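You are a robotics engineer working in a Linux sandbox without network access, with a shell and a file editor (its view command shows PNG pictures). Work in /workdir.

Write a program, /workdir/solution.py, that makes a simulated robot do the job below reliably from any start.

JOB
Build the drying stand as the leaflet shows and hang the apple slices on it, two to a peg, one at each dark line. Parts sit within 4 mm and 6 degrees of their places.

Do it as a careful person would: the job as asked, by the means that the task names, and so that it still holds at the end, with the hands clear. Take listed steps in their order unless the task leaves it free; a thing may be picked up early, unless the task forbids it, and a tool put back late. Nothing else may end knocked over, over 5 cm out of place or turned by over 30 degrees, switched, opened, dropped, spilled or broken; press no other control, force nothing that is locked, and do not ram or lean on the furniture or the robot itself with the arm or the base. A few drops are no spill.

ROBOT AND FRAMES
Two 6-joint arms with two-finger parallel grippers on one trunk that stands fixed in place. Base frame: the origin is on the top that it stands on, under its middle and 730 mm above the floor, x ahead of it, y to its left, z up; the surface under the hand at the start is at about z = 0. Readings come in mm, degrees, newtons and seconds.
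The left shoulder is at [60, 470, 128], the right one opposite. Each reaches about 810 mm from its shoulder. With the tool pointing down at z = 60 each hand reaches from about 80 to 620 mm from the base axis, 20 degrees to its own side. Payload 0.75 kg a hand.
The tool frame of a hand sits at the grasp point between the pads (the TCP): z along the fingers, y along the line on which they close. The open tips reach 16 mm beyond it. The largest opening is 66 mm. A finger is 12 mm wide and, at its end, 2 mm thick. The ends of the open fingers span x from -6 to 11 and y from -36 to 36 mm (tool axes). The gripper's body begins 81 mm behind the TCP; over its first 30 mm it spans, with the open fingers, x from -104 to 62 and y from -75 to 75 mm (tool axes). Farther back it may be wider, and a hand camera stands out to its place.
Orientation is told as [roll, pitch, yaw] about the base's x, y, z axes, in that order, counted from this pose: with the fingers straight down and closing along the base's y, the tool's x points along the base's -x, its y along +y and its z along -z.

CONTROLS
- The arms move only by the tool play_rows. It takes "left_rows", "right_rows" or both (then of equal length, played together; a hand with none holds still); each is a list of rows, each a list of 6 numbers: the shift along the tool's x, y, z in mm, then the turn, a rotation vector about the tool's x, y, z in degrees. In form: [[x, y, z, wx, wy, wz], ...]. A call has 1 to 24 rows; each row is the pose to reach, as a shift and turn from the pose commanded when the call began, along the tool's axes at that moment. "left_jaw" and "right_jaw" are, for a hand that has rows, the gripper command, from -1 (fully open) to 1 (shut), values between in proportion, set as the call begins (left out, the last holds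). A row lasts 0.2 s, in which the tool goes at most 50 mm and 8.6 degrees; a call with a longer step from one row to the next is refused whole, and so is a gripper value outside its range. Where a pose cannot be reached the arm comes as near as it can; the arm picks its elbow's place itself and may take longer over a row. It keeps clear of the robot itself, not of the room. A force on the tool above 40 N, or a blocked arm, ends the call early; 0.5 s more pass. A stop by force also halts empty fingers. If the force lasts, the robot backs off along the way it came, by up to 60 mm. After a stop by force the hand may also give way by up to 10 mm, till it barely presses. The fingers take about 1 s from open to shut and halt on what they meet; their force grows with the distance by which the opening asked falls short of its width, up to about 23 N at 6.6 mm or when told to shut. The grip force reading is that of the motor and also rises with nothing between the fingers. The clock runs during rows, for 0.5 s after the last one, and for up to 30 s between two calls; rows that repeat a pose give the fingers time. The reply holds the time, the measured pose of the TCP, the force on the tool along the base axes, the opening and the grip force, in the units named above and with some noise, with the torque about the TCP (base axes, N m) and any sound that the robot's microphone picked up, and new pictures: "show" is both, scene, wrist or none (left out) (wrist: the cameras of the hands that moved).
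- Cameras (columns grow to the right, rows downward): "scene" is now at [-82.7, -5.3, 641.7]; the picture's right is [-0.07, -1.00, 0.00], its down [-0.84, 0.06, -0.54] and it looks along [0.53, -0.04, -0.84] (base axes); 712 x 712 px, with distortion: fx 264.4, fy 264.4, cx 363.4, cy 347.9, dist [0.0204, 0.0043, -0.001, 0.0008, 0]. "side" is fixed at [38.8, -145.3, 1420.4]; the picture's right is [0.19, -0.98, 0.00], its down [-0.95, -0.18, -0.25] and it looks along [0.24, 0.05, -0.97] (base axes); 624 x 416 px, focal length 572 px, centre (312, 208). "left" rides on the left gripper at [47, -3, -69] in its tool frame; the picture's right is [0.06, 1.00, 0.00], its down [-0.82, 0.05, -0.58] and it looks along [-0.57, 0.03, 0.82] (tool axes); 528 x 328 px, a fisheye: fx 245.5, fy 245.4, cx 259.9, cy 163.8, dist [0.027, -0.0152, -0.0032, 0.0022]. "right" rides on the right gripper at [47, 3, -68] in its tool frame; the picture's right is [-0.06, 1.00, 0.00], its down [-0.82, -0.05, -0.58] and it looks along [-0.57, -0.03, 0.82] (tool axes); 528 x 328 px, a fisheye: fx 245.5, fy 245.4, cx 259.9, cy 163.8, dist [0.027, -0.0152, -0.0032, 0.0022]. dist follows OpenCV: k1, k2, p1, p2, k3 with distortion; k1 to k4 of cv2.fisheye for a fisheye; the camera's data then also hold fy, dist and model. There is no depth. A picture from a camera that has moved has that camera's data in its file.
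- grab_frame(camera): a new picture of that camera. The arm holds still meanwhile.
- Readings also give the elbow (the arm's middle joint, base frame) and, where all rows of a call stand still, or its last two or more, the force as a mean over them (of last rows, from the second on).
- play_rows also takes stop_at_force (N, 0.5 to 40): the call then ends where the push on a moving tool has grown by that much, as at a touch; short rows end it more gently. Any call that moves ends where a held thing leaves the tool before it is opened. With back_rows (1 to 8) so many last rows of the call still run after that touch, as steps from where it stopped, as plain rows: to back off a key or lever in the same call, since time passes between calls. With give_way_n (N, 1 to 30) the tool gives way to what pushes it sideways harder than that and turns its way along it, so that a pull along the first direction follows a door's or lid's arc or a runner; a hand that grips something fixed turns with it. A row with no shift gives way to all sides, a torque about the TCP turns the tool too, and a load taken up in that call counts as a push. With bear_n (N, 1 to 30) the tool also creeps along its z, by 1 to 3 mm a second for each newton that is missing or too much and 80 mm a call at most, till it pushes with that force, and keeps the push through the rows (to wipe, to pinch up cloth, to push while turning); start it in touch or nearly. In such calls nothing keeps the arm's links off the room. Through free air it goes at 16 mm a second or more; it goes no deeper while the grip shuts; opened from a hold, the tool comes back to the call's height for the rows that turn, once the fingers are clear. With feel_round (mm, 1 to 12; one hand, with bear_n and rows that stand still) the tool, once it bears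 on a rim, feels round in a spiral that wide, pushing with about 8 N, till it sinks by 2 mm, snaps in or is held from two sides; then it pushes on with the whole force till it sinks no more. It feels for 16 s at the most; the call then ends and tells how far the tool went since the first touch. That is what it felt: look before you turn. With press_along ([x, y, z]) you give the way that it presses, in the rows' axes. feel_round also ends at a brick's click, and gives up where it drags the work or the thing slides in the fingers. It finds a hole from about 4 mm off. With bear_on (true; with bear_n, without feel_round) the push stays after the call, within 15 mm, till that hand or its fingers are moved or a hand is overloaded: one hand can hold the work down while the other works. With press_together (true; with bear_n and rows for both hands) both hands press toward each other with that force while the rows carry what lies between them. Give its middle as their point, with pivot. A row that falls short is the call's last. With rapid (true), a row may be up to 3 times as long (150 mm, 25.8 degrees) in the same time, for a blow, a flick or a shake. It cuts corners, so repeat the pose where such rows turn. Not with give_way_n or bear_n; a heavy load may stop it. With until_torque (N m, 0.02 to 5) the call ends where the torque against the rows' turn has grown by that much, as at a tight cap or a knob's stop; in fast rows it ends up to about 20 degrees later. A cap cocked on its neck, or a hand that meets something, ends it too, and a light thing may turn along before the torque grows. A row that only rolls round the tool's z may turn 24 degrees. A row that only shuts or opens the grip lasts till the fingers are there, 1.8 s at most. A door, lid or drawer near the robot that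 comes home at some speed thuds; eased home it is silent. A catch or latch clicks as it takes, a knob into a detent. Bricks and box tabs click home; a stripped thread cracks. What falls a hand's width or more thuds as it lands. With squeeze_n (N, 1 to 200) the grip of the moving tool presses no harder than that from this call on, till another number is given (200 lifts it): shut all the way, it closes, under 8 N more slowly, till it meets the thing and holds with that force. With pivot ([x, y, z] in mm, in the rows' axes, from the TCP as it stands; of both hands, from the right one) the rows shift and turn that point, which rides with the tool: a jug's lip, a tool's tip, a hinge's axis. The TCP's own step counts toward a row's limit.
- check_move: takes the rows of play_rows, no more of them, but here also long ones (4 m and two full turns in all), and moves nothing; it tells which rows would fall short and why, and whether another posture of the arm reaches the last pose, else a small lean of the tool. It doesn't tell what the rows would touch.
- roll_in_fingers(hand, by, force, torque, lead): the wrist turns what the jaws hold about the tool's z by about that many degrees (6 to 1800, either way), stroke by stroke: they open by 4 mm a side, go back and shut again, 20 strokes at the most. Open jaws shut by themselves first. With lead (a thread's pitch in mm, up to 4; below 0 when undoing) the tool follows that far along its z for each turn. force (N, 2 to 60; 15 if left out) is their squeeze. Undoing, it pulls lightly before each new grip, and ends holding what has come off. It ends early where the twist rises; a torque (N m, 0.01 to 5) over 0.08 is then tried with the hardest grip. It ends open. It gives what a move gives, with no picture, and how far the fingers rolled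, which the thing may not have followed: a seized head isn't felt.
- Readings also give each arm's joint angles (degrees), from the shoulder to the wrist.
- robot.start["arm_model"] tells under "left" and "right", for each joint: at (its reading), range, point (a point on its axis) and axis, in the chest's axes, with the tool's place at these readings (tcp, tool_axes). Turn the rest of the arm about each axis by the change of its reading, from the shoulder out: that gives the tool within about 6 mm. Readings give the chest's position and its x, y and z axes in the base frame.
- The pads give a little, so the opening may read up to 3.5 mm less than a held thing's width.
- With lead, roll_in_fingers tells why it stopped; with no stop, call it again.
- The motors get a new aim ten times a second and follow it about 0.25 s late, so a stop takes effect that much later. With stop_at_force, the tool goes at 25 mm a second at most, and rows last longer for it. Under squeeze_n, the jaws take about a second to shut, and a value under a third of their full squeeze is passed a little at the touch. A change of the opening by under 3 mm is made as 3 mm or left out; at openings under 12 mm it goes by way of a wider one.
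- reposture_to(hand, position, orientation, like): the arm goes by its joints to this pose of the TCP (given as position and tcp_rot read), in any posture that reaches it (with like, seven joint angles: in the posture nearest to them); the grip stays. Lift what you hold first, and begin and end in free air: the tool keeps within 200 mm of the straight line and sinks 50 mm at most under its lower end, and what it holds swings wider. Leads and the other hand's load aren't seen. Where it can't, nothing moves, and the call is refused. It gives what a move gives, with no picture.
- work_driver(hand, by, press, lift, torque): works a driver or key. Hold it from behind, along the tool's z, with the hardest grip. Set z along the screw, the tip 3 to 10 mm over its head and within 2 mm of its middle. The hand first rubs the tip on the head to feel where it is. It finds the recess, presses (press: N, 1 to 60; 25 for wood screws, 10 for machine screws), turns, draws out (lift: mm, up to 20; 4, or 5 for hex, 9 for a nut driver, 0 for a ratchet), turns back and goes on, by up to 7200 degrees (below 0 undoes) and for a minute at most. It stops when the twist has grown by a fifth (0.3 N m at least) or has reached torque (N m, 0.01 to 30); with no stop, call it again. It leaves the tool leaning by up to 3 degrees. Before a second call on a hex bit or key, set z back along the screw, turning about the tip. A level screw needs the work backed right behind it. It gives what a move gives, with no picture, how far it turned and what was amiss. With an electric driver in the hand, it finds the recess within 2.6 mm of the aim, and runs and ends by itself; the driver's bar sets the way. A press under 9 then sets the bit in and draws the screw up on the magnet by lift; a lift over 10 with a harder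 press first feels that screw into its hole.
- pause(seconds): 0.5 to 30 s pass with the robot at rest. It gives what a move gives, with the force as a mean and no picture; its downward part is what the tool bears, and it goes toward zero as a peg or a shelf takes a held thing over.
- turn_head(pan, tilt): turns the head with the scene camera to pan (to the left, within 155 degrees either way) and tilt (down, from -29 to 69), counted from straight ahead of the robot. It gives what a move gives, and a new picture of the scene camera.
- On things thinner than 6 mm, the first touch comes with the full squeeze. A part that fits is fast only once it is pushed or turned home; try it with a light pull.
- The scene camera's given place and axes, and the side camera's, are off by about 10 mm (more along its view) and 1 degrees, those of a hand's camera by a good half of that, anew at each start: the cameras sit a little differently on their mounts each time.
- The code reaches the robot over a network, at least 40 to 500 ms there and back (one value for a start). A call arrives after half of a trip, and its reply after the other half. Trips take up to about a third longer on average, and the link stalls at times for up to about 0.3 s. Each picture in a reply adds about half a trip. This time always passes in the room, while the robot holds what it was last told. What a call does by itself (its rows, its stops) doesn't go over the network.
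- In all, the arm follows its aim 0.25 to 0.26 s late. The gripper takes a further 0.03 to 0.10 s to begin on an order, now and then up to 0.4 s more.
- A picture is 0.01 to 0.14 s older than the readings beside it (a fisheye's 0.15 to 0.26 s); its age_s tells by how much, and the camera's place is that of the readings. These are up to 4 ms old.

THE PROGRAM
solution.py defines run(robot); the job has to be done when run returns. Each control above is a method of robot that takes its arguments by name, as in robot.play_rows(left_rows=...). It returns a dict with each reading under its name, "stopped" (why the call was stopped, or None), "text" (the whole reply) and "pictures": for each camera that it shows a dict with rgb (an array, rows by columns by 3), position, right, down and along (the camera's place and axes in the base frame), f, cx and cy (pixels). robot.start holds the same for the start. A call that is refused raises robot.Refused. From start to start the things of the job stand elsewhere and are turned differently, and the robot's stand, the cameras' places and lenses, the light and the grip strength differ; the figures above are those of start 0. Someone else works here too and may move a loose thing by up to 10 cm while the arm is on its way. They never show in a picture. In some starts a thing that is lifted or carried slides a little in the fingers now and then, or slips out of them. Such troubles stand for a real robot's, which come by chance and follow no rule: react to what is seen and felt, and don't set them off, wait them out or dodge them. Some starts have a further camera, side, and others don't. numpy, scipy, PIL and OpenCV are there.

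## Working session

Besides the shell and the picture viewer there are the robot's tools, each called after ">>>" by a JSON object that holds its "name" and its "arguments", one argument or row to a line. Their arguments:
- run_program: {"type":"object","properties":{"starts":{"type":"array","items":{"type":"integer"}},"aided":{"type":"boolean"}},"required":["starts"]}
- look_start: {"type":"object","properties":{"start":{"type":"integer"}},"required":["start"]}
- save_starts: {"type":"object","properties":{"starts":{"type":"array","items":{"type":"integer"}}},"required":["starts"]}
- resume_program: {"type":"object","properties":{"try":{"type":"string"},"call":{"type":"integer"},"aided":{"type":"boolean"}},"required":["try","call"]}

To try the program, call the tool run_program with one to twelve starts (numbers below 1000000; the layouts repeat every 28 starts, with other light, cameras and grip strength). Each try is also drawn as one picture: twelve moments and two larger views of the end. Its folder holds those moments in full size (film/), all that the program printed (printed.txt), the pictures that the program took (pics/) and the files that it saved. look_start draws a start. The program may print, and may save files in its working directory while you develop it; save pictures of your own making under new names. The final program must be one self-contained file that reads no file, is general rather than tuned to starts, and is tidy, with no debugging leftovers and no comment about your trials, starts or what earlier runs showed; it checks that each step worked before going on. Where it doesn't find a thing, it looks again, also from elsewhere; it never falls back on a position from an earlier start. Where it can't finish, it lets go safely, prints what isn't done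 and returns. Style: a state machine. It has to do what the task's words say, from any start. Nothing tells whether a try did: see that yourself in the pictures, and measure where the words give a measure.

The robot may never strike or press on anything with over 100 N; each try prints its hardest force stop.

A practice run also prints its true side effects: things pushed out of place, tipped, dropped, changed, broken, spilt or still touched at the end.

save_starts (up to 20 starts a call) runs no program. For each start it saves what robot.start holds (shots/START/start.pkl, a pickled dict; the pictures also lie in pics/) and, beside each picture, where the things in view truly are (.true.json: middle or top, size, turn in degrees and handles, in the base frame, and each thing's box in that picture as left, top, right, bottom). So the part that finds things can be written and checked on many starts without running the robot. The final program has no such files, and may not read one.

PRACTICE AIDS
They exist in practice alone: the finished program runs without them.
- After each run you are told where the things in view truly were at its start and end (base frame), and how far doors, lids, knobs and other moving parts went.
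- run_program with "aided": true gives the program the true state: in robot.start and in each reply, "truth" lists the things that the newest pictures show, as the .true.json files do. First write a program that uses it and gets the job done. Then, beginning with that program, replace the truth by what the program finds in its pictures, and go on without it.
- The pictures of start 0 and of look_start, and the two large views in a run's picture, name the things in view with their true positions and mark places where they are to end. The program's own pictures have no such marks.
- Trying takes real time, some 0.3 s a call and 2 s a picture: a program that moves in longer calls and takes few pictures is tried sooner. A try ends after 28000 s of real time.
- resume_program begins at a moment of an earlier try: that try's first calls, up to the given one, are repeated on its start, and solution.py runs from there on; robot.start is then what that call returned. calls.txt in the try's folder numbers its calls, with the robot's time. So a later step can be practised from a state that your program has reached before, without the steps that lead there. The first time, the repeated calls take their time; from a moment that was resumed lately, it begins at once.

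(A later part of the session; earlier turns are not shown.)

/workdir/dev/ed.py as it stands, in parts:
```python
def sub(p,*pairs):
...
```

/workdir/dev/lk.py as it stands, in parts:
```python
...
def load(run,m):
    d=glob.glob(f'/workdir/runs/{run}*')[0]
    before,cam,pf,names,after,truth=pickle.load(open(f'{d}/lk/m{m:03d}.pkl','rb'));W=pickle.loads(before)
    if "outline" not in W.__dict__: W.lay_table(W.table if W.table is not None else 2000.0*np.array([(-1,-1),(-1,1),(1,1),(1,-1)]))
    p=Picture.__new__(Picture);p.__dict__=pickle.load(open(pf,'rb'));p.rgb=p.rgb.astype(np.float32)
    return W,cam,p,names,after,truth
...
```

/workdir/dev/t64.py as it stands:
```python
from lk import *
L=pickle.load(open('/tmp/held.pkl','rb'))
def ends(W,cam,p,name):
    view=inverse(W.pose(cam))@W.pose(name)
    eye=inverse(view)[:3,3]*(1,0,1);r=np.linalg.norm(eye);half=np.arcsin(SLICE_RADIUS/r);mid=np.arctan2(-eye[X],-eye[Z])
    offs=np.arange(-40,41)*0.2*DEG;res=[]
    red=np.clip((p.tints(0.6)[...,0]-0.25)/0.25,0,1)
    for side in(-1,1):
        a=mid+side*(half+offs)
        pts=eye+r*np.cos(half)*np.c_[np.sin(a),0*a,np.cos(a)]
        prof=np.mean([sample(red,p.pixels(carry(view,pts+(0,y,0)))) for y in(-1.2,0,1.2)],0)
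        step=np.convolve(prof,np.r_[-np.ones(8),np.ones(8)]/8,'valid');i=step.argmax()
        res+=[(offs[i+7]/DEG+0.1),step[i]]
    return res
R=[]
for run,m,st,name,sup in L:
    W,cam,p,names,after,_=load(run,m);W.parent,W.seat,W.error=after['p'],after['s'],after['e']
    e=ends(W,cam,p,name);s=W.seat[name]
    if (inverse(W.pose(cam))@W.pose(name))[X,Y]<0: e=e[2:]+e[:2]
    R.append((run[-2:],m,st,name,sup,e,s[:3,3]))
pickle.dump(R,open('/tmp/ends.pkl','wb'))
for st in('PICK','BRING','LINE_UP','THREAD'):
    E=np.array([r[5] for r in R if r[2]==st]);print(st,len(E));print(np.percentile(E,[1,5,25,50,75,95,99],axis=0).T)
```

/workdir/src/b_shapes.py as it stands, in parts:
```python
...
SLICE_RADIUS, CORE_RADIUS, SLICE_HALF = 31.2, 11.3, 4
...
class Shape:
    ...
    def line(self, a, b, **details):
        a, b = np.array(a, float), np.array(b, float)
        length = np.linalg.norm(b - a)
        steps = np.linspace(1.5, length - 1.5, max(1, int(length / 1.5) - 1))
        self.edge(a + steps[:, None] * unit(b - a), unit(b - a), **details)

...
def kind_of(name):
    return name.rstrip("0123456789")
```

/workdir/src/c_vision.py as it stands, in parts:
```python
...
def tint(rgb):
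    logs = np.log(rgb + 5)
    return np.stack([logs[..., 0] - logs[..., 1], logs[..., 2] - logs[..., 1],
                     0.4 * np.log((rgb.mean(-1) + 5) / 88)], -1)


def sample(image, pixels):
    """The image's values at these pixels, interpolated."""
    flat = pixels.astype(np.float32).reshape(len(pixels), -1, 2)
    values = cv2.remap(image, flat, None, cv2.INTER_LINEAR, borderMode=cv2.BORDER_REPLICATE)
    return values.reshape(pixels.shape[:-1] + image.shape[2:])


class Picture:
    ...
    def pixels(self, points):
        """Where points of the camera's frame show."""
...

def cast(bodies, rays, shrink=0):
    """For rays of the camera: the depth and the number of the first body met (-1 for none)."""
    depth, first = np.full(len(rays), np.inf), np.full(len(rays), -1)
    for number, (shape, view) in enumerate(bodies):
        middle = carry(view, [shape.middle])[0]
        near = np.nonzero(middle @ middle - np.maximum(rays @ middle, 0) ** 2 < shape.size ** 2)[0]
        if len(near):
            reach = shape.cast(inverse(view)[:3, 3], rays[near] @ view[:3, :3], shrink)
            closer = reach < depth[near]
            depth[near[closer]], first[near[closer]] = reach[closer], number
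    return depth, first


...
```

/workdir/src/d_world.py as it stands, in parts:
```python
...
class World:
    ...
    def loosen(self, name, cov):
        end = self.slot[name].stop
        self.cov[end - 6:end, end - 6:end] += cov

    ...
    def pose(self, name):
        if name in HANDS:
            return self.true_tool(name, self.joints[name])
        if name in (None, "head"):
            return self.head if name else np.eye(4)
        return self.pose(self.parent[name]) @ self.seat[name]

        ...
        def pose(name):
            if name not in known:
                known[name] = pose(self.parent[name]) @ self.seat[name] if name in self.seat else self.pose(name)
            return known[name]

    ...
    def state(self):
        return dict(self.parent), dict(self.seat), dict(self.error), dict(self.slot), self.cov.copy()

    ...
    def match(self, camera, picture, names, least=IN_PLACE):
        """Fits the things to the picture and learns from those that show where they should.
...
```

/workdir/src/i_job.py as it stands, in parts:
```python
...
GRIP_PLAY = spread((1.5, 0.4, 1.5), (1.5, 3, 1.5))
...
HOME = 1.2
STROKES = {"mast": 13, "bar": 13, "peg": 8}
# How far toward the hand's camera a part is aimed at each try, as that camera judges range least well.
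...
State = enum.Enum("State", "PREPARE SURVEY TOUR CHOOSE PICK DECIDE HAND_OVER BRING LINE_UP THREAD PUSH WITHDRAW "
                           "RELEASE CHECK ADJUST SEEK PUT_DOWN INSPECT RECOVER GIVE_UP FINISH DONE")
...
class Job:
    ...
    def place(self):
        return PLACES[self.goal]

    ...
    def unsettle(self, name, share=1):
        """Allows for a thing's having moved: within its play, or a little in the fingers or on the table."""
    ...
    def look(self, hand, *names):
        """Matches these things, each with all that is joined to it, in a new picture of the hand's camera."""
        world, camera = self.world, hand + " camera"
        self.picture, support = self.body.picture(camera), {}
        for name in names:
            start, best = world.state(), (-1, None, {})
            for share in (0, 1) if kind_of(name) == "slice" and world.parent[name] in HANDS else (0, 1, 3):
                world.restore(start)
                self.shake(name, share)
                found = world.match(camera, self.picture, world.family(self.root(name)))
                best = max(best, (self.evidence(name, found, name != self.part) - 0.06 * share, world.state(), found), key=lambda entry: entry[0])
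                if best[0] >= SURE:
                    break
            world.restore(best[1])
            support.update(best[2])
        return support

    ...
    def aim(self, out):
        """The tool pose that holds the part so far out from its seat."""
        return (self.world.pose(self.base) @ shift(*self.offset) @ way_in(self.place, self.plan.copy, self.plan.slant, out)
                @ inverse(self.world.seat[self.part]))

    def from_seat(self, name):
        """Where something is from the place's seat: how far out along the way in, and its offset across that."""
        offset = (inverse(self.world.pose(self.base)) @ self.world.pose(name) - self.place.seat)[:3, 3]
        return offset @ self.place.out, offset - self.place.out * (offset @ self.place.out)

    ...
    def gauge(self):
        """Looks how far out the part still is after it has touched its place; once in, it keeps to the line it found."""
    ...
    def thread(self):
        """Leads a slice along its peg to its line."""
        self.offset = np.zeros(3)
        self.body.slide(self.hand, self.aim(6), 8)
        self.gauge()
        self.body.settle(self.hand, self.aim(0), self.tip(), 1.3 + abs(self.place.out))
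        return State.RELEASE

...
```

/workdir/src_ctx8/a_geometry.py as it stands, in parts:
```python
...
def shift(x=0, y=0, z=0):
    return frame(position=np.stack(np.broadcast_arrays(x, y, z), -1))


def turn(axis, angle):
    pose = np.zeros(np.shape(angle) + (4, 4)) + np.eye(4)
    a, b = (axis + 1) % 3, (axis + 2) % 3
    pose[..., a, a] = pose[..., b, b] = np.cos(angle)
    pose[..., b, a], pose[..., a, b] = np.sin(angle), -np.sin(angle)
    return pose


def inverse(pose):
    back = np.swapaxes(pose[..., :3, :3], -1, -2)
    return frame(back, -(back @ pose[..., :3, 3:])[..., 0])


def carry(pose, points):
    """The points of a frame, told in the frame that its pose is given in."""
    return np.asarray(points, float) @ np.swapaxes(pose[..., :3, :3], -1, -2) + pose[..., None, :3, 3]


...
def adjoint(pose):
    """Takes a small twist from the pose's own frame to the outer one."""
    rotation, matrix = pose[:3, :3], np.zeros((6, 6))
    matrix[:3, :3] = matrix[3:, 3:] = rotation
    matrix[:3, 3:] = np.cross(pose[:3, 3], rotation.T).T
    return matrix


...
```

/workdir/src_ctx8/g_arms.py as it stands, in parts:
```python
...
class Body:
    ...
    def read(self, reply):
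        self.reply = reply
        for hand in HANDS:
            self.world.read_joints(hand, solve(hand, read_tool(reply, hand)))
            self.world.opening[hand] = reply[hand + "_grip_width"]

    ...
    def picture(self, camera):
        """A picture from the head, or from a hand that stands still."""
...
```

View /workdir/v/a.png

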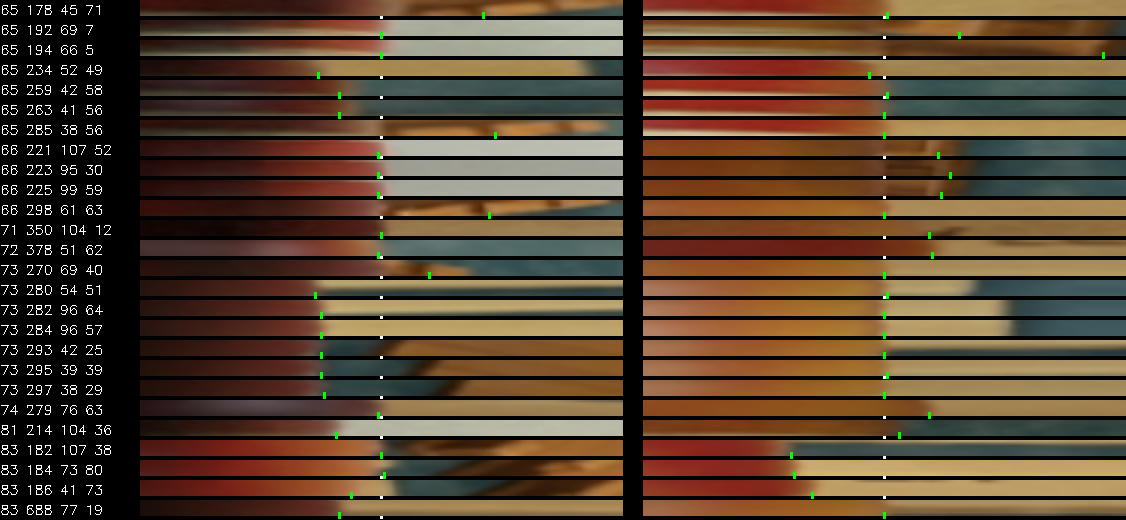

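```bash
cd /workdir/dev; cat > /tmp/e6.py <<'EOF'
from ed import sub
sub('c_vision.py',
('''def cast(bodies, rays, shrink=0):
''','''def slice_slide(picture, view):
    """How far a slice that is seen edge on has slid in its plane, as told by the two ends of its peel."""
    eye = inverse(view)[:3, 3]
    if abs(eye[Y]) > 15:
        return np.zeros(3)
    eye, beyond = eye * (1, 0, 1), np.arange(-80, 81) * 0.1 * DEG
    ahead, half = np.arctan2(-eye[X], -eye[Z]), np.arcsin(min(SLICE_RADIUS / np.linalg.norm(eye), 0.9))
    rim = eye + SLICE_RADIUS / np.tan(half) * turn(Y, ahead + np.outer((-1, 1), half + beyond))[..., None, :3, Z]
    profile = sample(picture.rgb, picture.pixels(carry(view, rim + np.linspace((0, -1.5, 0), (0, 1.5, 0), 7)))).mean(2)
    red, beyond = tint(profile)[..., 0], beyond[6:-6]
    like_peel = np.clip((red[:, :-12] - red[:, 12:]) / 0.1, 0, 1) * np.clip(red[:, :-12] / 0.2 - 1, 0.3, 1)
    score = np.linalg.norm(profile[:, 9:-3] - profile[:, 3:-9], axis=2) * like_peel * np.exp(-(beyond / (5 * DEG)) ** 2)
    first, second = beyond[score.argmax(1)]
    if min(first, second) > -0.8 * DEG or score.max(1).min() < 15:
        return np.zeros(3)
    return eye + SLICE_RADIUS / np.sin(half + (first + second) / 2) * turn(Y, ahead + (second - first) / 2)[:3, Z]


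def cast(bodies, rays, shrink=0):
'''))
sub('i_job.py',
('''            start, best = world.state(), (-1, None, {})
            for share in (0, 1) if kind_of(name) == "slice" and world.parent[name] in HANDS else (0, 1, 3):
''','''            edge_on = kind_of(name) == "slice" and world.parent[name] in HANDS
            if edge_on:
                slide = slice_slide(self.picture, inverse(world.pose(camera)) @ world.pose(name))
                world.seat[name] = world.seat[name] @ shift(*slide)
                self.unsettle(name, slide.any())
            start, best = world.state(), (-1, None, {})
            for share in (0, 1) if edge_on else (0, 1, 3):
'''))
EOF
PYTHONPATH=. python /tmp/e6.py; cat > t75.py <<'EOF'
from lk import *
L=pickle.load(open('/tmp/held.pkl','rb'))
src=open('t64.py').read();exec(src[src.index('def ends'):src.index('R=[]')])
np.set_printoptions(precision=1)
n=0
for run,m,st,name,sup in L:
    W,cam,p,names,after,_=load(run,m);seat=W.seat[name]
    sl=slice_slide(p,inverse(W.pose(cam))@W.pose(name))
    if not sl.any(): continue
    n+=1;into=adjoint(inverse(seat));W.seat[name]=seat@shift(*sl);p0=W.seat[name][:3,3];W.loosen(name,into@i_job.GRIP_PLAY@into.T)
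    s=W.match(cam,p,names).get(name,0);e=ends(W,cam,p,name)
    if s<0.85 or s<sup or np.linalg.norm(sl)>6 or np.linalg.norm(W.seat[name][:3,3]-p0)>2.5: print(run[-2:],m,st,sup,'->%.2f'%s,seat[:3,3],p0,W.seat[name][:3,3],np.array(e[::2]))
print(n)
EOF
python t75.py
```

```text
61 209 PICK 1.0 ->1.00 [ 0. -0. 30.] [-0.6  0.  35.7] [-0.1  0.5 33.1] [-0.7  0.5]
61 221 PICK 0.82 ->0.84 [ 0. -0. 30.] [ 0.1  0.  32.9] [ 0.1  0.5 32.6] [-1.1  0.3]
61 247 BRING 0.91 ->0.88 [ 0.1  0.6 31.1] [ 1.8  0.7 31.9] [ 1.1  0.4 32.7] [-0.1  0.1]
61 257 PICK 0.99 ->0.96 [ 0. -0. 30.] [ 1.2  0.  32.2] [ 1.3 -0.1 30.6] [-0.9  0.5]
65 234 BRING 0.46 ->0.64 [ 1.1 -0.5 30.6] [-1.5 -0.6 40. ] [-3.3 -0.1 41.8] [-0.5  0.7]
65 287 LINE_UP 0.85 ->0.82 [-1.6  0.1 31.1] [-2.5  0.2 34.3] [-2.6 -0.2 34.7] [-0.5  0.1]
65 289 LINE_UP 0.78 ->0.79 [-1.8  0.  31.3] [-2.4  0.1 34.2] [-2.8 -0.  34.3] [4.9 0.3]
67 200 PICK 0.96 ->0.94 [ 0. -0. 30.] [ 1.   0.  32.3] [ 1.   0.3 31.5] [-0.5  0.1]
68 302 PICK 0.94 ->0.90 [ 0. -0. 30.] [-0.2  0.  33.1] [-0.4 -0.6 33.6] [-0.3  0.3]
70 280 BRING 0.96 ->0.96 [-0.   0.2 29.9] [ 2.   0.2 31.7] [ 1.6 -0.  33.5] [-0.1 -0.3]
71 368 PICK 0.94 ->0.93 [ 0. -0. 30.] [ 0.2  0.  32.7] [-0.1 -0.1 33. ] [-0.3  0.7]
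72 249 BRING 0.95 ->0.98 [-0.2 -0.5 28.8] [-2.9 -0.7 34.8] [-2.5 -0.7 32.1] [-1.1  0.1]
72 251 LINE_UP 0.98 ->0.97 [-1.6 -0.6 30.3] [-3.3 -0.6 35.1] [-2.6 -0.7 32.2] [-1.1  0.1]
72 253 LINE_UP 0.93 ->0.69 [-2.1 -0.6 31. ] [-3.2 -0.6 34.9] [-6.7 -0.7 36.4] [-1.3  1.9]
72 255 THREAD 0.82 ->0.75 [-2.3 -0.6 31.4] [-3.1 -0.6 35. ] [-6.7 -0.6 36.4] [-1.3  1.9]
72 354 PICK 0.89 ->0.81 [ 0. -0. 30.] [ 1.1  0.  31.6] [-1.  -0.3 34.1] [0.5 0.5]
73 280 BRING 0.84 ->0.96 [-0.3 -0.2 30.2] [ 0.9 -0.3 37.3] [ 0.7 -0.3 37.7] [-0.1 -0.1]
73 282 LINE_UP 0.86 ->0.97 [ 1.3 -0.1 30.5] [ 0.9 -0.1 37.3] [ 0.7 -0.3 37.4] [-0.3 -0.1]
73 284 LINE_UP 0.56 ->0.96 [ 1.4 -0.  30.8] [ 0.8 -0.1 37.3] [ 0.6 -0.4 37.7] [-0.1 -0.1]
73 293 BRING 0.84 ->0.94 [ 0.2  0.3 30.5] [-1.9  0.3 37.1] [-1.9  0.3 37.7] [-0.3 -0.3]
73 295 LINE_UP 0.8 ->0.93 [-1.2  0.2 30.7] [-1.9  0.2 37.3] [-1.9  0.3 37.6] [-0.3 -0.3]
73 297 LINE_UP 0.55 ->0.57 [-1.2  0.2 30.8] [-1.9  0.2 37.4] [-3.1  0.3 38.6] [-0.5  0.3]
74 198 PICK 0.95 ->0.88 [ 0. -0. 30.] [-1.7  0.  38. ] [-1.3 -0.5 33.8] [-2.1  0.5]
75 224 THREAD 0.98 ->1.00 [-0.2  0.  30.3] [-6.5  0.1 37.4] [-4.7 -0.3 35.3] [-0.9  3.3]
77 219 THREAD 0.77 ->0.78 [ 0.1 -0.9 29.6] [ 0.7 -0.9 32.9] [ 0.5 -0.7 33.2] [-0.3  0.1]
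77 300 PICK 0.91 ->0.89 [ 0. -0. 30.] [ 0.8  0.  33.5] [ 1.  -0.7 32.1] [-4.1  0.5]
77 321 BRING 0.82 ->0.67 [ 0.   0.5 29.6] [ 1.3  0.5 32.9] [ 1.1  0.4 33.2] [-0.3 -0.1]
77 323 LINE_UP 0.84 ->0.75 [ 1.6  0.7 30. ] [ 0.5  0.7 34.6] [ 0.5  0.3 34.6] [-0.1  0.1]
77 325 LINE_UP 0.79 ->0.79 [ 1.6  0.7 30.2] [ 0.6  0.8 34.5] [ 0.3  0.  34.8] [-0.1  0.1]
77 327 THREAD 0.76 ->0.83 [ 1.5  0.7 30.4] [ 0.8  0.7 34.3] [ 0.2 -0.1 35. ] [0.1 0.1]
79 362 PICK 0.95 ->0.95 [ 0. -0. 30.] [ 0.5  0.  32.2] [ 0.4  0.2 30.1] [-1.1  0.1]
79 412 PICK 0.97 ->0.96 [ 0. -0. 30.] [ 0.5  0.  31.9] [ 0.4 -0.  30.5] [-0.9  0.3]
81 227 BRING 0.73 ->0.75 [ 0.5 -0.5 31. ] [ 1.6 -0.5 34. ] [ 1.6 -0.7 34.2] [-0.1 -0.1]
81 255 PICK 0.99 ->0.97 [ 0. -0. 30.] [ 0.4  0.  32.7] [ 0.3 -0.3 32.4] [0.1 0.5]
83 180 PICK 0.77 ->0.70 [ 0. -0. 30.] [-1.   0.  25.9] [-0.5 -0.1 25.6] [-0.5  4.9]
83 182 BRING 0.8 ->0.98 [-3.5 -0.5 29.1] [-12.2  -0.8  39.1] [-13.6  -0.6  40.8] [-0.5  0.1]
83 184 LINE_UP 0.78 ->0.87 [-4.6 -0.2 30.3] [-12.9  -0.5  39.6] [-12.9   0.2  38.8] [-0.9 -0.1]
83 186 LINE_UP 0.68 ->0.95 [-5.5 -0.2 31.3] [-13.4  -0.5  42. ] [-13.6  -0.7  42.2] [-0.1  0.1]
83 660 PICK 0.93 ->0.92 [ 0. -0. 30.] [ 0.3  0.  32.2] [ 0.4  0.3 30.7] [-0.9  0.3]
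83 700 BRING 0.82 ->0.63 [-0.2  0.5 30.2] [ 1.4  0.5 30.9] [-0.3  0.3 32.9] [-0.3  0.3]
90
```

```bash
cd /workdir/dev; cat > /tmp/e7.py <<'EOF'
from ed import sub
sub('c_vision.py',('min(first, second) > -0.8 * DEG','min(first, second) > -1.05 * DEG'))
sub('i_job.py',
('STROKES = {"mast": 13, "bar": 13, "peg": 8}','STROKES = {"mast": 13, "bar": 13, "peg": 8, "slice": 11}'),
('''        """Leads a slice along its peg to its line."""
        self.offset = np.zeros(3)
''','''        """Leads a slice just over the end of its peg and, once it is seen to be on, along to its line."""
        self.offset, just_on = np.zeros(3), self.place.depth - STROKES["slice"]
        if self.from_seat(self.part)[0] > just_on:
            self.body.slide(self.hand, self.aim(just_on), 5)
            if self.gauge() > just_on + 5.5:
                return State.WITHDRAW
'''))
EOF
PYTHONPATH=. python /tmp/e7.py; cd ..; python dev/build.py; python -c "
import ast;ast.parse(open('solution.py').read())"; python -m pyflakes solution.py 2>&1 | head; cp dev/stub.py solution.py; grep -n "holds\|def gauge" src/i_job.py | head
```

```text
2244 lines
python3.13: No module named pyflakes
212:        if not self.holds(hand, grip):
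221:    def holds(self, hand, grip):
243:        """The tool pose that holds the part so far out from its seat."""
262:    def gauge(self):
555:        if self.hand and not self.holds(self.hand, self.grip):
```

>>> {"name": "run_program", "arguments": {
  "starts": [76,78,82,83,84,85,86,87]
}}

```text
start 76: the program ran to its end; ended at 1252 s after 539 calls; force stops 0; side effects: none; picture: runs/029_start76/film.png
truly, at the start (base frame, mm): drying stand foot middle [392.0, -114.0, 29.0], turned 96.0 degrees; forked mast middle [154.0, -118.0, 73.0], turned 151.0 degrees; cross bar middle [238.0, -103.0, 15.0], turned -93.0 degrees; drying peg middle [432.0, 292.0, 27.0], turned -85.0 degrees; cored apple slice middle [367.0, -403.0, 38.0], turned -65.0 degrees; cored apple slice middle [401.0, -475.0, 38.0], turned -65.0 degrees; drying peg middle [436.0, 248.0, 27.0], turned -85.0 degrees; cored apple slice middle [406.0, -384.0, 38.0], turned -65.0 degrees; cored apple slice middle [441.0, -456.0, 38.0], turned -65.0 degrees; drying peg middle [440.0, 208.0, 27.0], turned -85.0 degrees; cored apple slice middle [446.0, -365.0, 38.0], turned -65.0 degrees; cored apple slice middle [480.0, -438.0, 38.0], turned -65.0 degrees; drying peg middle [444.0, 166.0, 27.0], turned -85.0 degrees; cored apple slice middle [486.0, -346.0, 38.0], turned -65.0 degrees; cored apple slice middle [520.0, -419.0, 38.0], turned -65.0 degrees; peg rest middle [428.0, 227.0, 14.0], turned -85.0 degrees
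truly, at the end (base frame, mm): drying stand foot middle [392.0, -114.0, 29.0], turned 96.0 degrees; forked mast middle [339.0, -120.0, 97.0], turned 96.0 degrees; cross bar middle [341.0, -120.0, 155.0], turned 96.0 degrees; drying peg middle [411.0, -238.0, 148.0], turned 126.0 degrees; cored apple slice middle [394.0, -160.0, 143.0], turned -85.0 degrees; cored apple slice middle [376.0, 10.0, 143.0], turned 75.0 degrees; drying peg middle [404.0, -158.0, 148.0], turned 64.0 degrees; cored apple slice middle [401.0, -240.0, 143.0], turned 93.0 degrees; cored apple slice middle [383.0, -70.0, 143.0], turned 75.0 degrees; drying peg middle [393.0, -70.0, 148.0], turned 100.0 degrees; cored apple slice middle [440.0, -155.0, 137.0], turned 90.0 degrees; cored apple slice middle [423.0, 14.0, 138.0], turned 73.0 degrees; drying peg middle [384.0, 10.0, 148.0], turned 98.0 degrees; cored apple slice middle [446.0, -234.0, 138.0], turned -86.0 degrees; cored apple slice middle [428.0, -66.0, 138.0], turned 75.0 degrees; slice rack middle [442.0, -411.0, 12.0], turned -65.0 degrees
undone [] end DONE 14 calls 539 real 1428

start 78: the program ran to its end; ended at 1346 s after 632 calls; force stops 0; side effects: none; picture: runs/029_start78/film.png
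truly, at the start (base frame, mm): drying stand foot middle [434.0, -222.0, 29.0], turned 8.0 degrees; forked mast middle [269.0, 158.0, 73.0], turned 43.0 degrees; cross bar middle [398.0, -48.0, 15.0], turned -177.0 degrees; drying peg middle [464.0, 184.0, 27.0], turned -83.0 degrees; cored apple slice middle [232.0, -387.0, 38.0], turned -95.0 degrees; cored apple slice middle [224.0, -467.0, 38.0], turned -95.0 degrees; drying peg middle [469.0, 140.0, 27.0], turned -83.0 degrees; cored apple slice middle [275.0, -391.0, 38.0], turned -95.0 degrees; cored apple slice middle [268.0, -471.0, 38.0], turned -95.0 degrees; drying peg middle [474.0, 100.0, 27.0], turned -83.0 degrees; cored apple slice middle [319.0, -395.0, 38.0], turned -95.0 degrees; cored apple slice middle [311.0, -475.0, 38.0], turned -95.0 degrees; drying peg middle [479.0, 59.0, 27.0], turned -83.0 degrees; cored apple slice middle [363.0, -400.0, 38.0], turned -95.0 degrees; cored apple slice middle [355.0, -479.0, 38.0], turned -95.0 degrees; peg rest middle [462.0, 119.0, 14.0], turned -83.0 degrees
truly, at the end (base frame, mm): drying stand foot middle [434.0, -222.0, 29.0], turned 8.0 degrees; forked mast middle [426.0, -169.0, 97.0], turned 8.0 degrees; cross bar middle [426.0, -170.0, 155.0], turned -172.0 degrees; drying peg middle [311.0, -244.0, 148.0], turned -172.0 degrees; cored apple slice middle [556.0, -201.0, 143.0], turned 1.0 degrees; cored apple slice middle [390.0, -224.0, 143.0], turned -178.0 degrees; drying peg middle [390.0, -233.0, 148.0], turned -170.0 degrees; cored apple slice middle [475.0, -214.0, 143.0], turned 4.0 degrees; cored apple slice middle [310.0, -232.0, 143.0], turned 11.0 degrees; drying peg middle [476.0, -221.0, 148.0], turned 1.0 degrees; cored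 apple slice middle [560.0, -248.0, 138.0], turned -175.0 degrees; cored apple slice middle [395.0, -268.0, 138.0], turned -170.0 degrees; drying peg middle [556.0, -210.0, 148.0], turned 2.0 degrees; cored apple slice middle [481.0, -257.0, 138.0], turned -176.0 degrees; cored apple slice middle [316.0, -280.0, 138.0], turned -169.0 degrees; slice rack middle [293.0, -433.0, 12.0], turned -96.0 degrees
undone [] end DONE 14 calls 632 real 1604

start 82: the program ran to its end; ended at 1123 s after 568 calls; force stops 0; side effects: none; picture: runs/029_start82/film.png
truly, at the start (base frame, mm): drying stand foot middle [558.0, -209.0, 29.0], turned -163.0 degrees; forked mast middle [260.0, 55.0, 73.0], turned -59.0 degrees; cross bar middle [348.0, 112.0, 15.0], turned 84.0 degrees; drying peg middle [461.0, 180.0, 27.0], turned -87.0 degrees; cored apple slice middle [331.0, -417.0, 38.0], turned -92.0 degrees; cored apple slice middle [329.0, -497.0, 38.0], turned -92.0 degrees; drying peg middle [464.0, 136.0, 27.0], turned -87.0 degrees; cored apple slice middle [375.0, -418.0, 38.0], turned -92.0 degrees; cored apple slice middle [373.0, -498.0, 38.0], turned -92.0 degrees; drying peg middle [467.0, 96.0, 27.0], turned -87.0 degrees; cored apple slice middle [419.0, -420.0, 38.0], turned -92.0 degrees; cored apple slice middle [417.0, -500.0, 38.0], turned -92.0 degrees; drying peg middle [469.0, 54.0, 27.0], turned -87.0 degrees; cored apple slice middle [463.0, -421.0, 38.0], turned -92.0 degrees; cored apple slice middle [461.0, -501.0, 38.0], turned -92.0 degrees; peg rest middle [455.0, 115.0, 14.0], turned -87.0 degrees
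truly, at the end (base frame, mm): drying stand foot middle [558.0, -209.0, 29.0], turned -163.0 degrees; forked mast middle [573.0, -260.0, 97.0], turned -163.0 degrees; cross bar middle [573.0, -259.0, 155.0], turned 17.0 degrees; drying peg middle [437.0, -242.0, 148.0], turned 18.0 degrees; cored apple slice middle [679.0, -176.0, 143.0], turned 38.0 degrees; cored apple slice middle [518.0, -226.0, 143.0], turned 22.0 degrees; drying peg middle [514.0, -217.0, 148.0], turned 20.0 degrees; cored apple slice middle [604.0, -198.0, 143.0], turned 35.0 degrees; cored apple slice middle [441.0, -251.0, 143.0], turned 22.0 degrees; drying peg middle [600.0, -191.0, 148.0], turned -163.0 degrees; cored apple slice middle [665.0, -130.0, 138.0], turned 39.0 degrees; cored apple slice middle [506.0, -182.0, 138.0], turned 22.0 degrees; drying peg middle [676.0, -167.0, 148.0], turned -164.0 degrees; cored apple slice middle [591.0, -154.0, 138.0], turned 32.0 degrees; cored apple slice middle [427.0, -207.0, 138.0], turned 23.0 degrees; slice rack middle [394.0, -459.0, 12.0], turned -92.0 degrees
undone [] end DONE 14 calls 568 real 1384

start 83: the program ran to its end; ended at 1124 s after 544 calls; force stops 0; side effects: none; picture: runs/029_start83/film.png
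truly, at the start (base frame, mm): drying stand foot middle [307.0, -44.0, 29.0], turned -90.0 degrees; forked mast middle [56.0, 111.0, 73.0], turned 135.0 degrees; cross bar middle [111.0, -81.0, 15.0], turned -105.0 degrees; drying peg middle [265.0, 297.0, 27.0], turned -125.0 degrees; cored apple slice middle [226.0, -366.0, 38.0], turned -75.0 degrees; cored apple slice middle [247.0, -443.0, 38.0], turned -75.0 degrees; drying peg middle [240.0, 261.0, 27.0], turned -125.0 degrees; cored apple slice middle [269.0, -354.0, 38.0], turned -75.0 degrees; cored apple slice middle [290.0, -431.0, 38.0], turned -75.0 degrees; drying peg middle [217.0, 228.0, 27.0], turned -125.0 degrees; cored apple slice middle [311.0, -343.0, 38.0], turned -75.0 degrees; cored apple slice middle [332.0, -420.0, 38.0], turned -75.0 degrees; drying peg middle [192.0, 194.0, 27.0], turned -125.0 degrees; cored apple slice middle [354.0, -331.0, 38.0], turned -75.0 degrees; cored apple slice middle [375.0, -408.0, 38.0], turned -75.0 degrees; slice rack middle [301.0, -387.0, 12.0], turned -75.0 degrees
truly, at the end (base frame, mm): drying stand foot middle [307.0, -44.0, 29.0], turned -90.0 degrees; forked mast middle [360.0, -44.0, 97.0], turned 90.0 degrees; cross bar middle [358.0, -44.0, 155.0], turned 90.0 degrees; drying peg middle [301.0, -170.0, 148.0], turned -119.0 degrees; cored apple slice middle [310.0, 81.0, 143.0], turned -83.0 degrees; cored apple slice middle [308.0, -90.0, 143.0], turned 142.0 degrees; drying peg middle [301.0, -90.0, 148.0], turned -94.0 degrees; cored apple slice middle [311.0, 2.0, 143.0], turned 92.0 degrees; cored apple slice middle [309.0, -170.0, 143.0], turned 98.0 degrees; drying peg middle [301.0, 2.0, 148.0], turned -95.0 degrees; cored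 apple slice middle [264.0, 81.0, 138.0], turned 95.0 degrees; cored apple slice middle [264.0, -89.0, 138.0], turned 92.0 degrees; drying peg middle [301.0, 80.0, 148.0], turned -99.0 degrees; cored apple slice middle [263.0, 1.0, 138.0], turned 91.0 degrees; cored apple slice middle [266.0, -172.0, 138.0], turned 93.0 degrees; slice rack middle [299.0, -388.0, 12.0], turned -75.0 degrees
undone [] end DONE 14 calls 544 real 1365

start 84: the program ran to its end; ended at 1515 s after 692 calls; force stops 0; side effects: none; picture: runs/029_start84/film.png
truly, at the start (base frame, mm): drying stand foot middle [497.0, -120.0, 29.0], turned 180.0 degrees; forked mast middle [362.0, 287.0, 73.0], turned 162.0 degrees; cross bar middle [190.0, -94.0, 15.0], turned 88.0 degrees; drying peg middle [334.0, 147.0, 27.0], turned -101.0 degrees; cored apple slice middle [424.0, -364.0, 38.0], turned -103.0 degrees; cored apple slice middle [406.0, -442.0, 38.0], turned -103.0 degrees; drying peg middle [326.0, 104.0, 27.0], turned -101.0 degrees; cored apple slice middle [467.0, -374.0, 38.0], turned -103.0 degrees; cored apple slice middle [449.0, -451.0, 38.0], turned -103.0 degrees; drying peg middle [318.0, 65.0, 27.0], turned -101.0 degrees; cored apple slice middle [510.0, -383.0, 38.0], turned -103.0 degrees; cored apple slice middle [492.0, -461.0, 38.0], turned -103.0 degrees; drying peg middle [310.0, 24.0, 27.0], turned -101.0 degrees; cored apple slice middle [553.0, -393.0, 38.0], turned -103.0 degrees; cored apple slice middle [535.0, -471.0, 38.0], turned -103.0 degrees; peg rest middle [312.0, 86.0, 14.0], turned -101.0 degrees
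truly, at the end (base frame, mm): drying stand foot middle [497.0, -120.0, 29.0], turned 180.0 degrees; forked mast middle [496.0, -174.0, 97.0], turned 0.0 degrees; cross bar middle [496.0, -172.0, 155.0], turned 180.0 degrees; drying peg middle [371.0, -114.0, 148.0], turned 179.0 degrees; cored apple slice middle [624.0, -125.0, 143.0], turned 18.0 degrees; cored apple slice middle [454.0, -125.0, 143.0], turned -178.0 degrees; drying peg middle [454.0, -115.0, 148.0], turned -178.0 degrees; cored apple slice middle [540.0, -124.0, 143.0], turned 23.0 degrees; cored apple slice middle [371.0, -124.0, 143.0], turned -177.0 degrees; drying peg middle [540.0, -115.0, 148.0], turned -177.0 degrees; cored apple slice middle [625.0, -61.0, 136.0], turned 15.0 degrees; cored apple slice middle [456.0, -78.0, 138.0], turned 12.0 degrees; drying peg middle [623.0, -115.0, 148.0], turned 179.0 degrees; cored apple slice middle [538.0, -76.0, 138.0], turned 11.0 degrees; cored apple slice middle [369.0, -80.0, 138.0], turned -177.0 degrees; slice rack middle [473.0, -416.0, 12.0], turned -104.0 degrees
undone ['outer line of peg 1'] end DONE 14 calls 692 real 1780

start 85: the program ran to its end; ended at 1079 s after 567 calls; force stops 0; side effects: none; picture: runs/029_start85/film.png
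truly, at the start (base frame, mm): drying stand foot middle [461.0, -122.0, 29.0], turned -97.0 degrees; forked mast middle [141.0, 21.0, 73.0], turned 158.0 degrees; cross bar middle [267.0, -101.0, 15.0], turned 112.0 degrees; drying peg middle [445.0, 216.0, 27.0], turned -116.0 degrees; cored apple slice middle [299.0, -366.0, 38.0], turned -102.0 degrees; cored apple slice middle [283.0, -444.0, 38.0], turned -102.0 degrees; drying peg middle [426.0, 177.0, 27.0], turned -116.0 degrees; cored apple slice middle [342.0, -375.0, 38.0], turned -102.0 degrees; cored apple slice middle [326.0, -453.0, 38.0], turned -102.0 degrees; drying peg middle [408.0, 140.0, 27.0], turned -116.0 degrees; cored apple slice middle [385.0, -384.0, 38.0], turned -102.0 degrees; cored apple slice middle [369.0, -462.0, 38.0], turned -102.0 degrees; drying peg middle [390.0, 103.0, 27.0], turned -116.0 degrees; cored apple slice middle [428.0, -393.0, 38.0], turned -102.0 degrees; cored apple slice middle [412.0, -471.0, 38.0], turned -102.0 degrees; peg rest middle [408.0, 163.0, 14.0], turned -116.0 degrees
truly, at the end (base frame, mm): drying stand foot middle [461.0, -122.0, 29.0], turned -97.0 degrees; forked mast middle [514.0, -128.0, 97.0], turned 83.0 degrees; cross bar middle [512.0, -128.0, 155.0], turned 83.0 degrees; drying peg middle [441.0, -244.0, 148.0], turned 77.0 degrees; cored apple slice middle [480.0, 4.0, 143.0], turned -94.0 degrees; cored apple slice middle [460.0, -169.0, 143.0], turned -94.0 degrees; drying peg middle [450.0, -167.0, 148.0], turned 83.0 degrees; cored apple slice middle [471.0, -79.0, 143.0], turned -95.0 degrees; cored apple slice middle [452.0, -245.0, 143.0], turned -100.0 degrees; drying peg middle [461.0, -77.0, 148.0], turned -126.0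 degrees; cored apple slice middle [435.0, 10.0, 138.0], turned -97.0 degrees; cored apple slice middle [412.0, -164.0, 138.0], turned -97.0 degrees; drying peg middle [470.0, 4.0, 148.0], turned -103.0 degrees; cored apple slice middle [425.0, -71.0, 138.0], turned -96.0 degrees; cored apple slice middle [406.0, -239.0, 138.0], turned -100.0 degrees; slice rack middle [354.0, -418.0, 12.0], turned -102.0 degrees
undone [] end DONE 14 calls 567 real 1341

start 86: the program ran to its end; ended at 1086 s after 547 calls; force stops 0; side effects: none; picture: runs/029_start86/film.png
truly, at the start (base frame, mm): drying stand foot middle [476.0, -133.0, 29.0], turned -176.0 degrees; forked mast middle [125.0, -63.0, 73.0], turned -44.0 degrees; cross bar middle [111.0, -272.0, 15.0], turned -39.0 degrees; drying peg middle [346.0, 179.0, 27.0], turned -123.0 degrees; cored apple slice middle [310.0, -298.0, 38.0], turned -107.0 degrees; cored apple slice middle [287.0, -375.0, 38.0], turned -107.0 degrees; drying peg middle [322.0, 142.0, 27.0], turned -123.0 degrees; cored apple slice middle [352.0, -311.0, 38.0], turned -107.0 degrees; cored apple slice middle [329.0, -388.0, 38.0], turned -107.0 degrees; drying peg middle [300.0, 108.0, 27.0], turned -123.0 degrees; cored apple slice middle [394.0, -324.0, 38.0], turned -107.0 degrees; cored apple slice middle [371.0, -401.0, 38.0], turned -107.0 degrees; drying peg middle [278.0, 73.0, 27.0], turned -123.0 degrees; cored apple slice middle [436.0, -337.0, 38.0], turned -107.0 degrees; cored apple slice middle [413.0, -414.0, 38.0], turned -107.0 degrees; peg rest middle [303.0, 130.0, 14.0], turned -123.0 degrees
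truly, at the end (base frame, mm): drying stand foot middle [476.0, -133.0, 29.0], turned -176.0 degrees; forked mast middle [479.0, -186.0, 97.0], turned -176.0 degrees; cross bar middle [479.0, -185.0, 155.0], turned 4.0 degrees; drying peg middle [349.0, -136.0, 148.0], turned -176.0 degrees; cored apple slice middle [350.0, -147.0, 143.0], turned 8.0 degrees; cored apple slice middle [432.0, -139.0, 143.0], turned -176.0 degrees; drying peg middle [432.0, -130.0, 148.0], turned -179.0 degrees; cored apple slice middle [430.0, -95.0, 138.0], turned 9.0 degrees; cored apple slice middle [601.0, -130.0, 143.0], turned -170.0 degrees; drying peg middle [521.0, -125.0, 148.0], turned -179.0 degrees; cored apple slice middle [348.0, -100.0, 138.0], turned -174.0 degrees; cored apple slice middle [522.0, -135.0, 143.0], turned -175.0 degrees; drying peg middle [599.0, -120.0, 148.0], turned -175.0 degrees; cored apple slice middle [519.0, -89.0, 138.0], turned -172.0 degrees; cored apple slice middle [598.0, -82.0, 138.0], turned -170.0 degrees; slice rack middle [361.0, -356.0, 12.0], turned -107.0 degrees
undone [] end DONE 14 calls 547 real 1323

start 87: the program ran to its end; ended at 1112 s after 532 calls; force stops 0; side effects: none; picture: runs/029_start87/film.png
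truly, at the start (base frame, mm): drying stand foot middle [479.0, -190.0, 29.0], turned 3.0 degrees; forked mast middle [261.0, 34.0, 73.0], turned 120.0 degrees; cross bar middle [120.0, -219.0, 15.0], turned 82.0 degrees; drying peg middle [345.0, 267.0, 27.0], turned -80.0 degrees; cored apple slice middle [245.0, -406.0, 38.0], turned -75.0 degrees; cored apple slice middle [266.0, -484.0, 38.0], turned -75.0 degrees; drying peg middle [353.0, 224.0, 27.0], turned -80.0 degrees; cored apple slice middle [287.0, -395.0, 38.0], turned -75.0 degrees; cored apple slice middle [308.0, -472.0, 38.0], turned -75.0 degrees; drying peg middle [360.0, 184.0, 27.0], turned -80.0 degrees; cored apple slice middle [330.0, -384.0, 38.0], turned -75.0 degrees; cored apple slice middle [351.0, -461.0, 38.0], turned -75.0 degrees; drying peg middle [367.0, 143.0, 27.0], turned -80.0 degrees; cored apple slice middle [372.0, -372.0, 38.0], turned -75.0 degrees; cored apple slice middle [393.0, -450.0, 38.0], turned -75.0 degrees; peg rest middle [347.0, 202.0, 14.0], turned -80.0 degrees
truly, at the end (base frame, mm): drying stand foot middle [479.0, -190.0, 29.0], turned 3.0 degrees; forked mast middle [476.0, -137.0, 97.0], turned 3.0 degrees; cross bar middle [476.0, -139.0, 155.0], turned -177.0 degrees; drying peg middle [355.0, -202.0, 148.0], turned -178.0 degrees; cored apple slice middle [433.0, -189.0, 143.0], turned 176.0 degrees; cored apple slice middle [601.0, -180.0, 143.0], turned -22.0 degrees; drying peg middle [434.0, -198.0, 148.0], turned -176.0 degrees; cored apple slice middle [355.0, -193.0, 143.0], turned 2.0 degrees; cored apple slice middle [521.0, -183.0, 143.0], turned -6.0 degrees; drying peg middle [522.0, -194.0, 148.0], turned -4.0 degrees; cored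 apple slice middle [436.0, -235.0, 138.0], turned 1.0 degrees; cored apple slice middle [601.0, -225.0, 138.0], turned -5.0 degrees; drying peg middle [602.0, -190.0, 148.0], turned -9.0 degrees; cored apple slice middle [356.0, -238.0, 138.0], turned 2.0 degrees; cored apple slice middle [521.0, -229.0, 138.0], turned -2.0 degrees; slice rack middle [319.0, -428.0, 12.0], turned -75.0 degrees
undone [] end DONE 14 calls 532 real 1322
```

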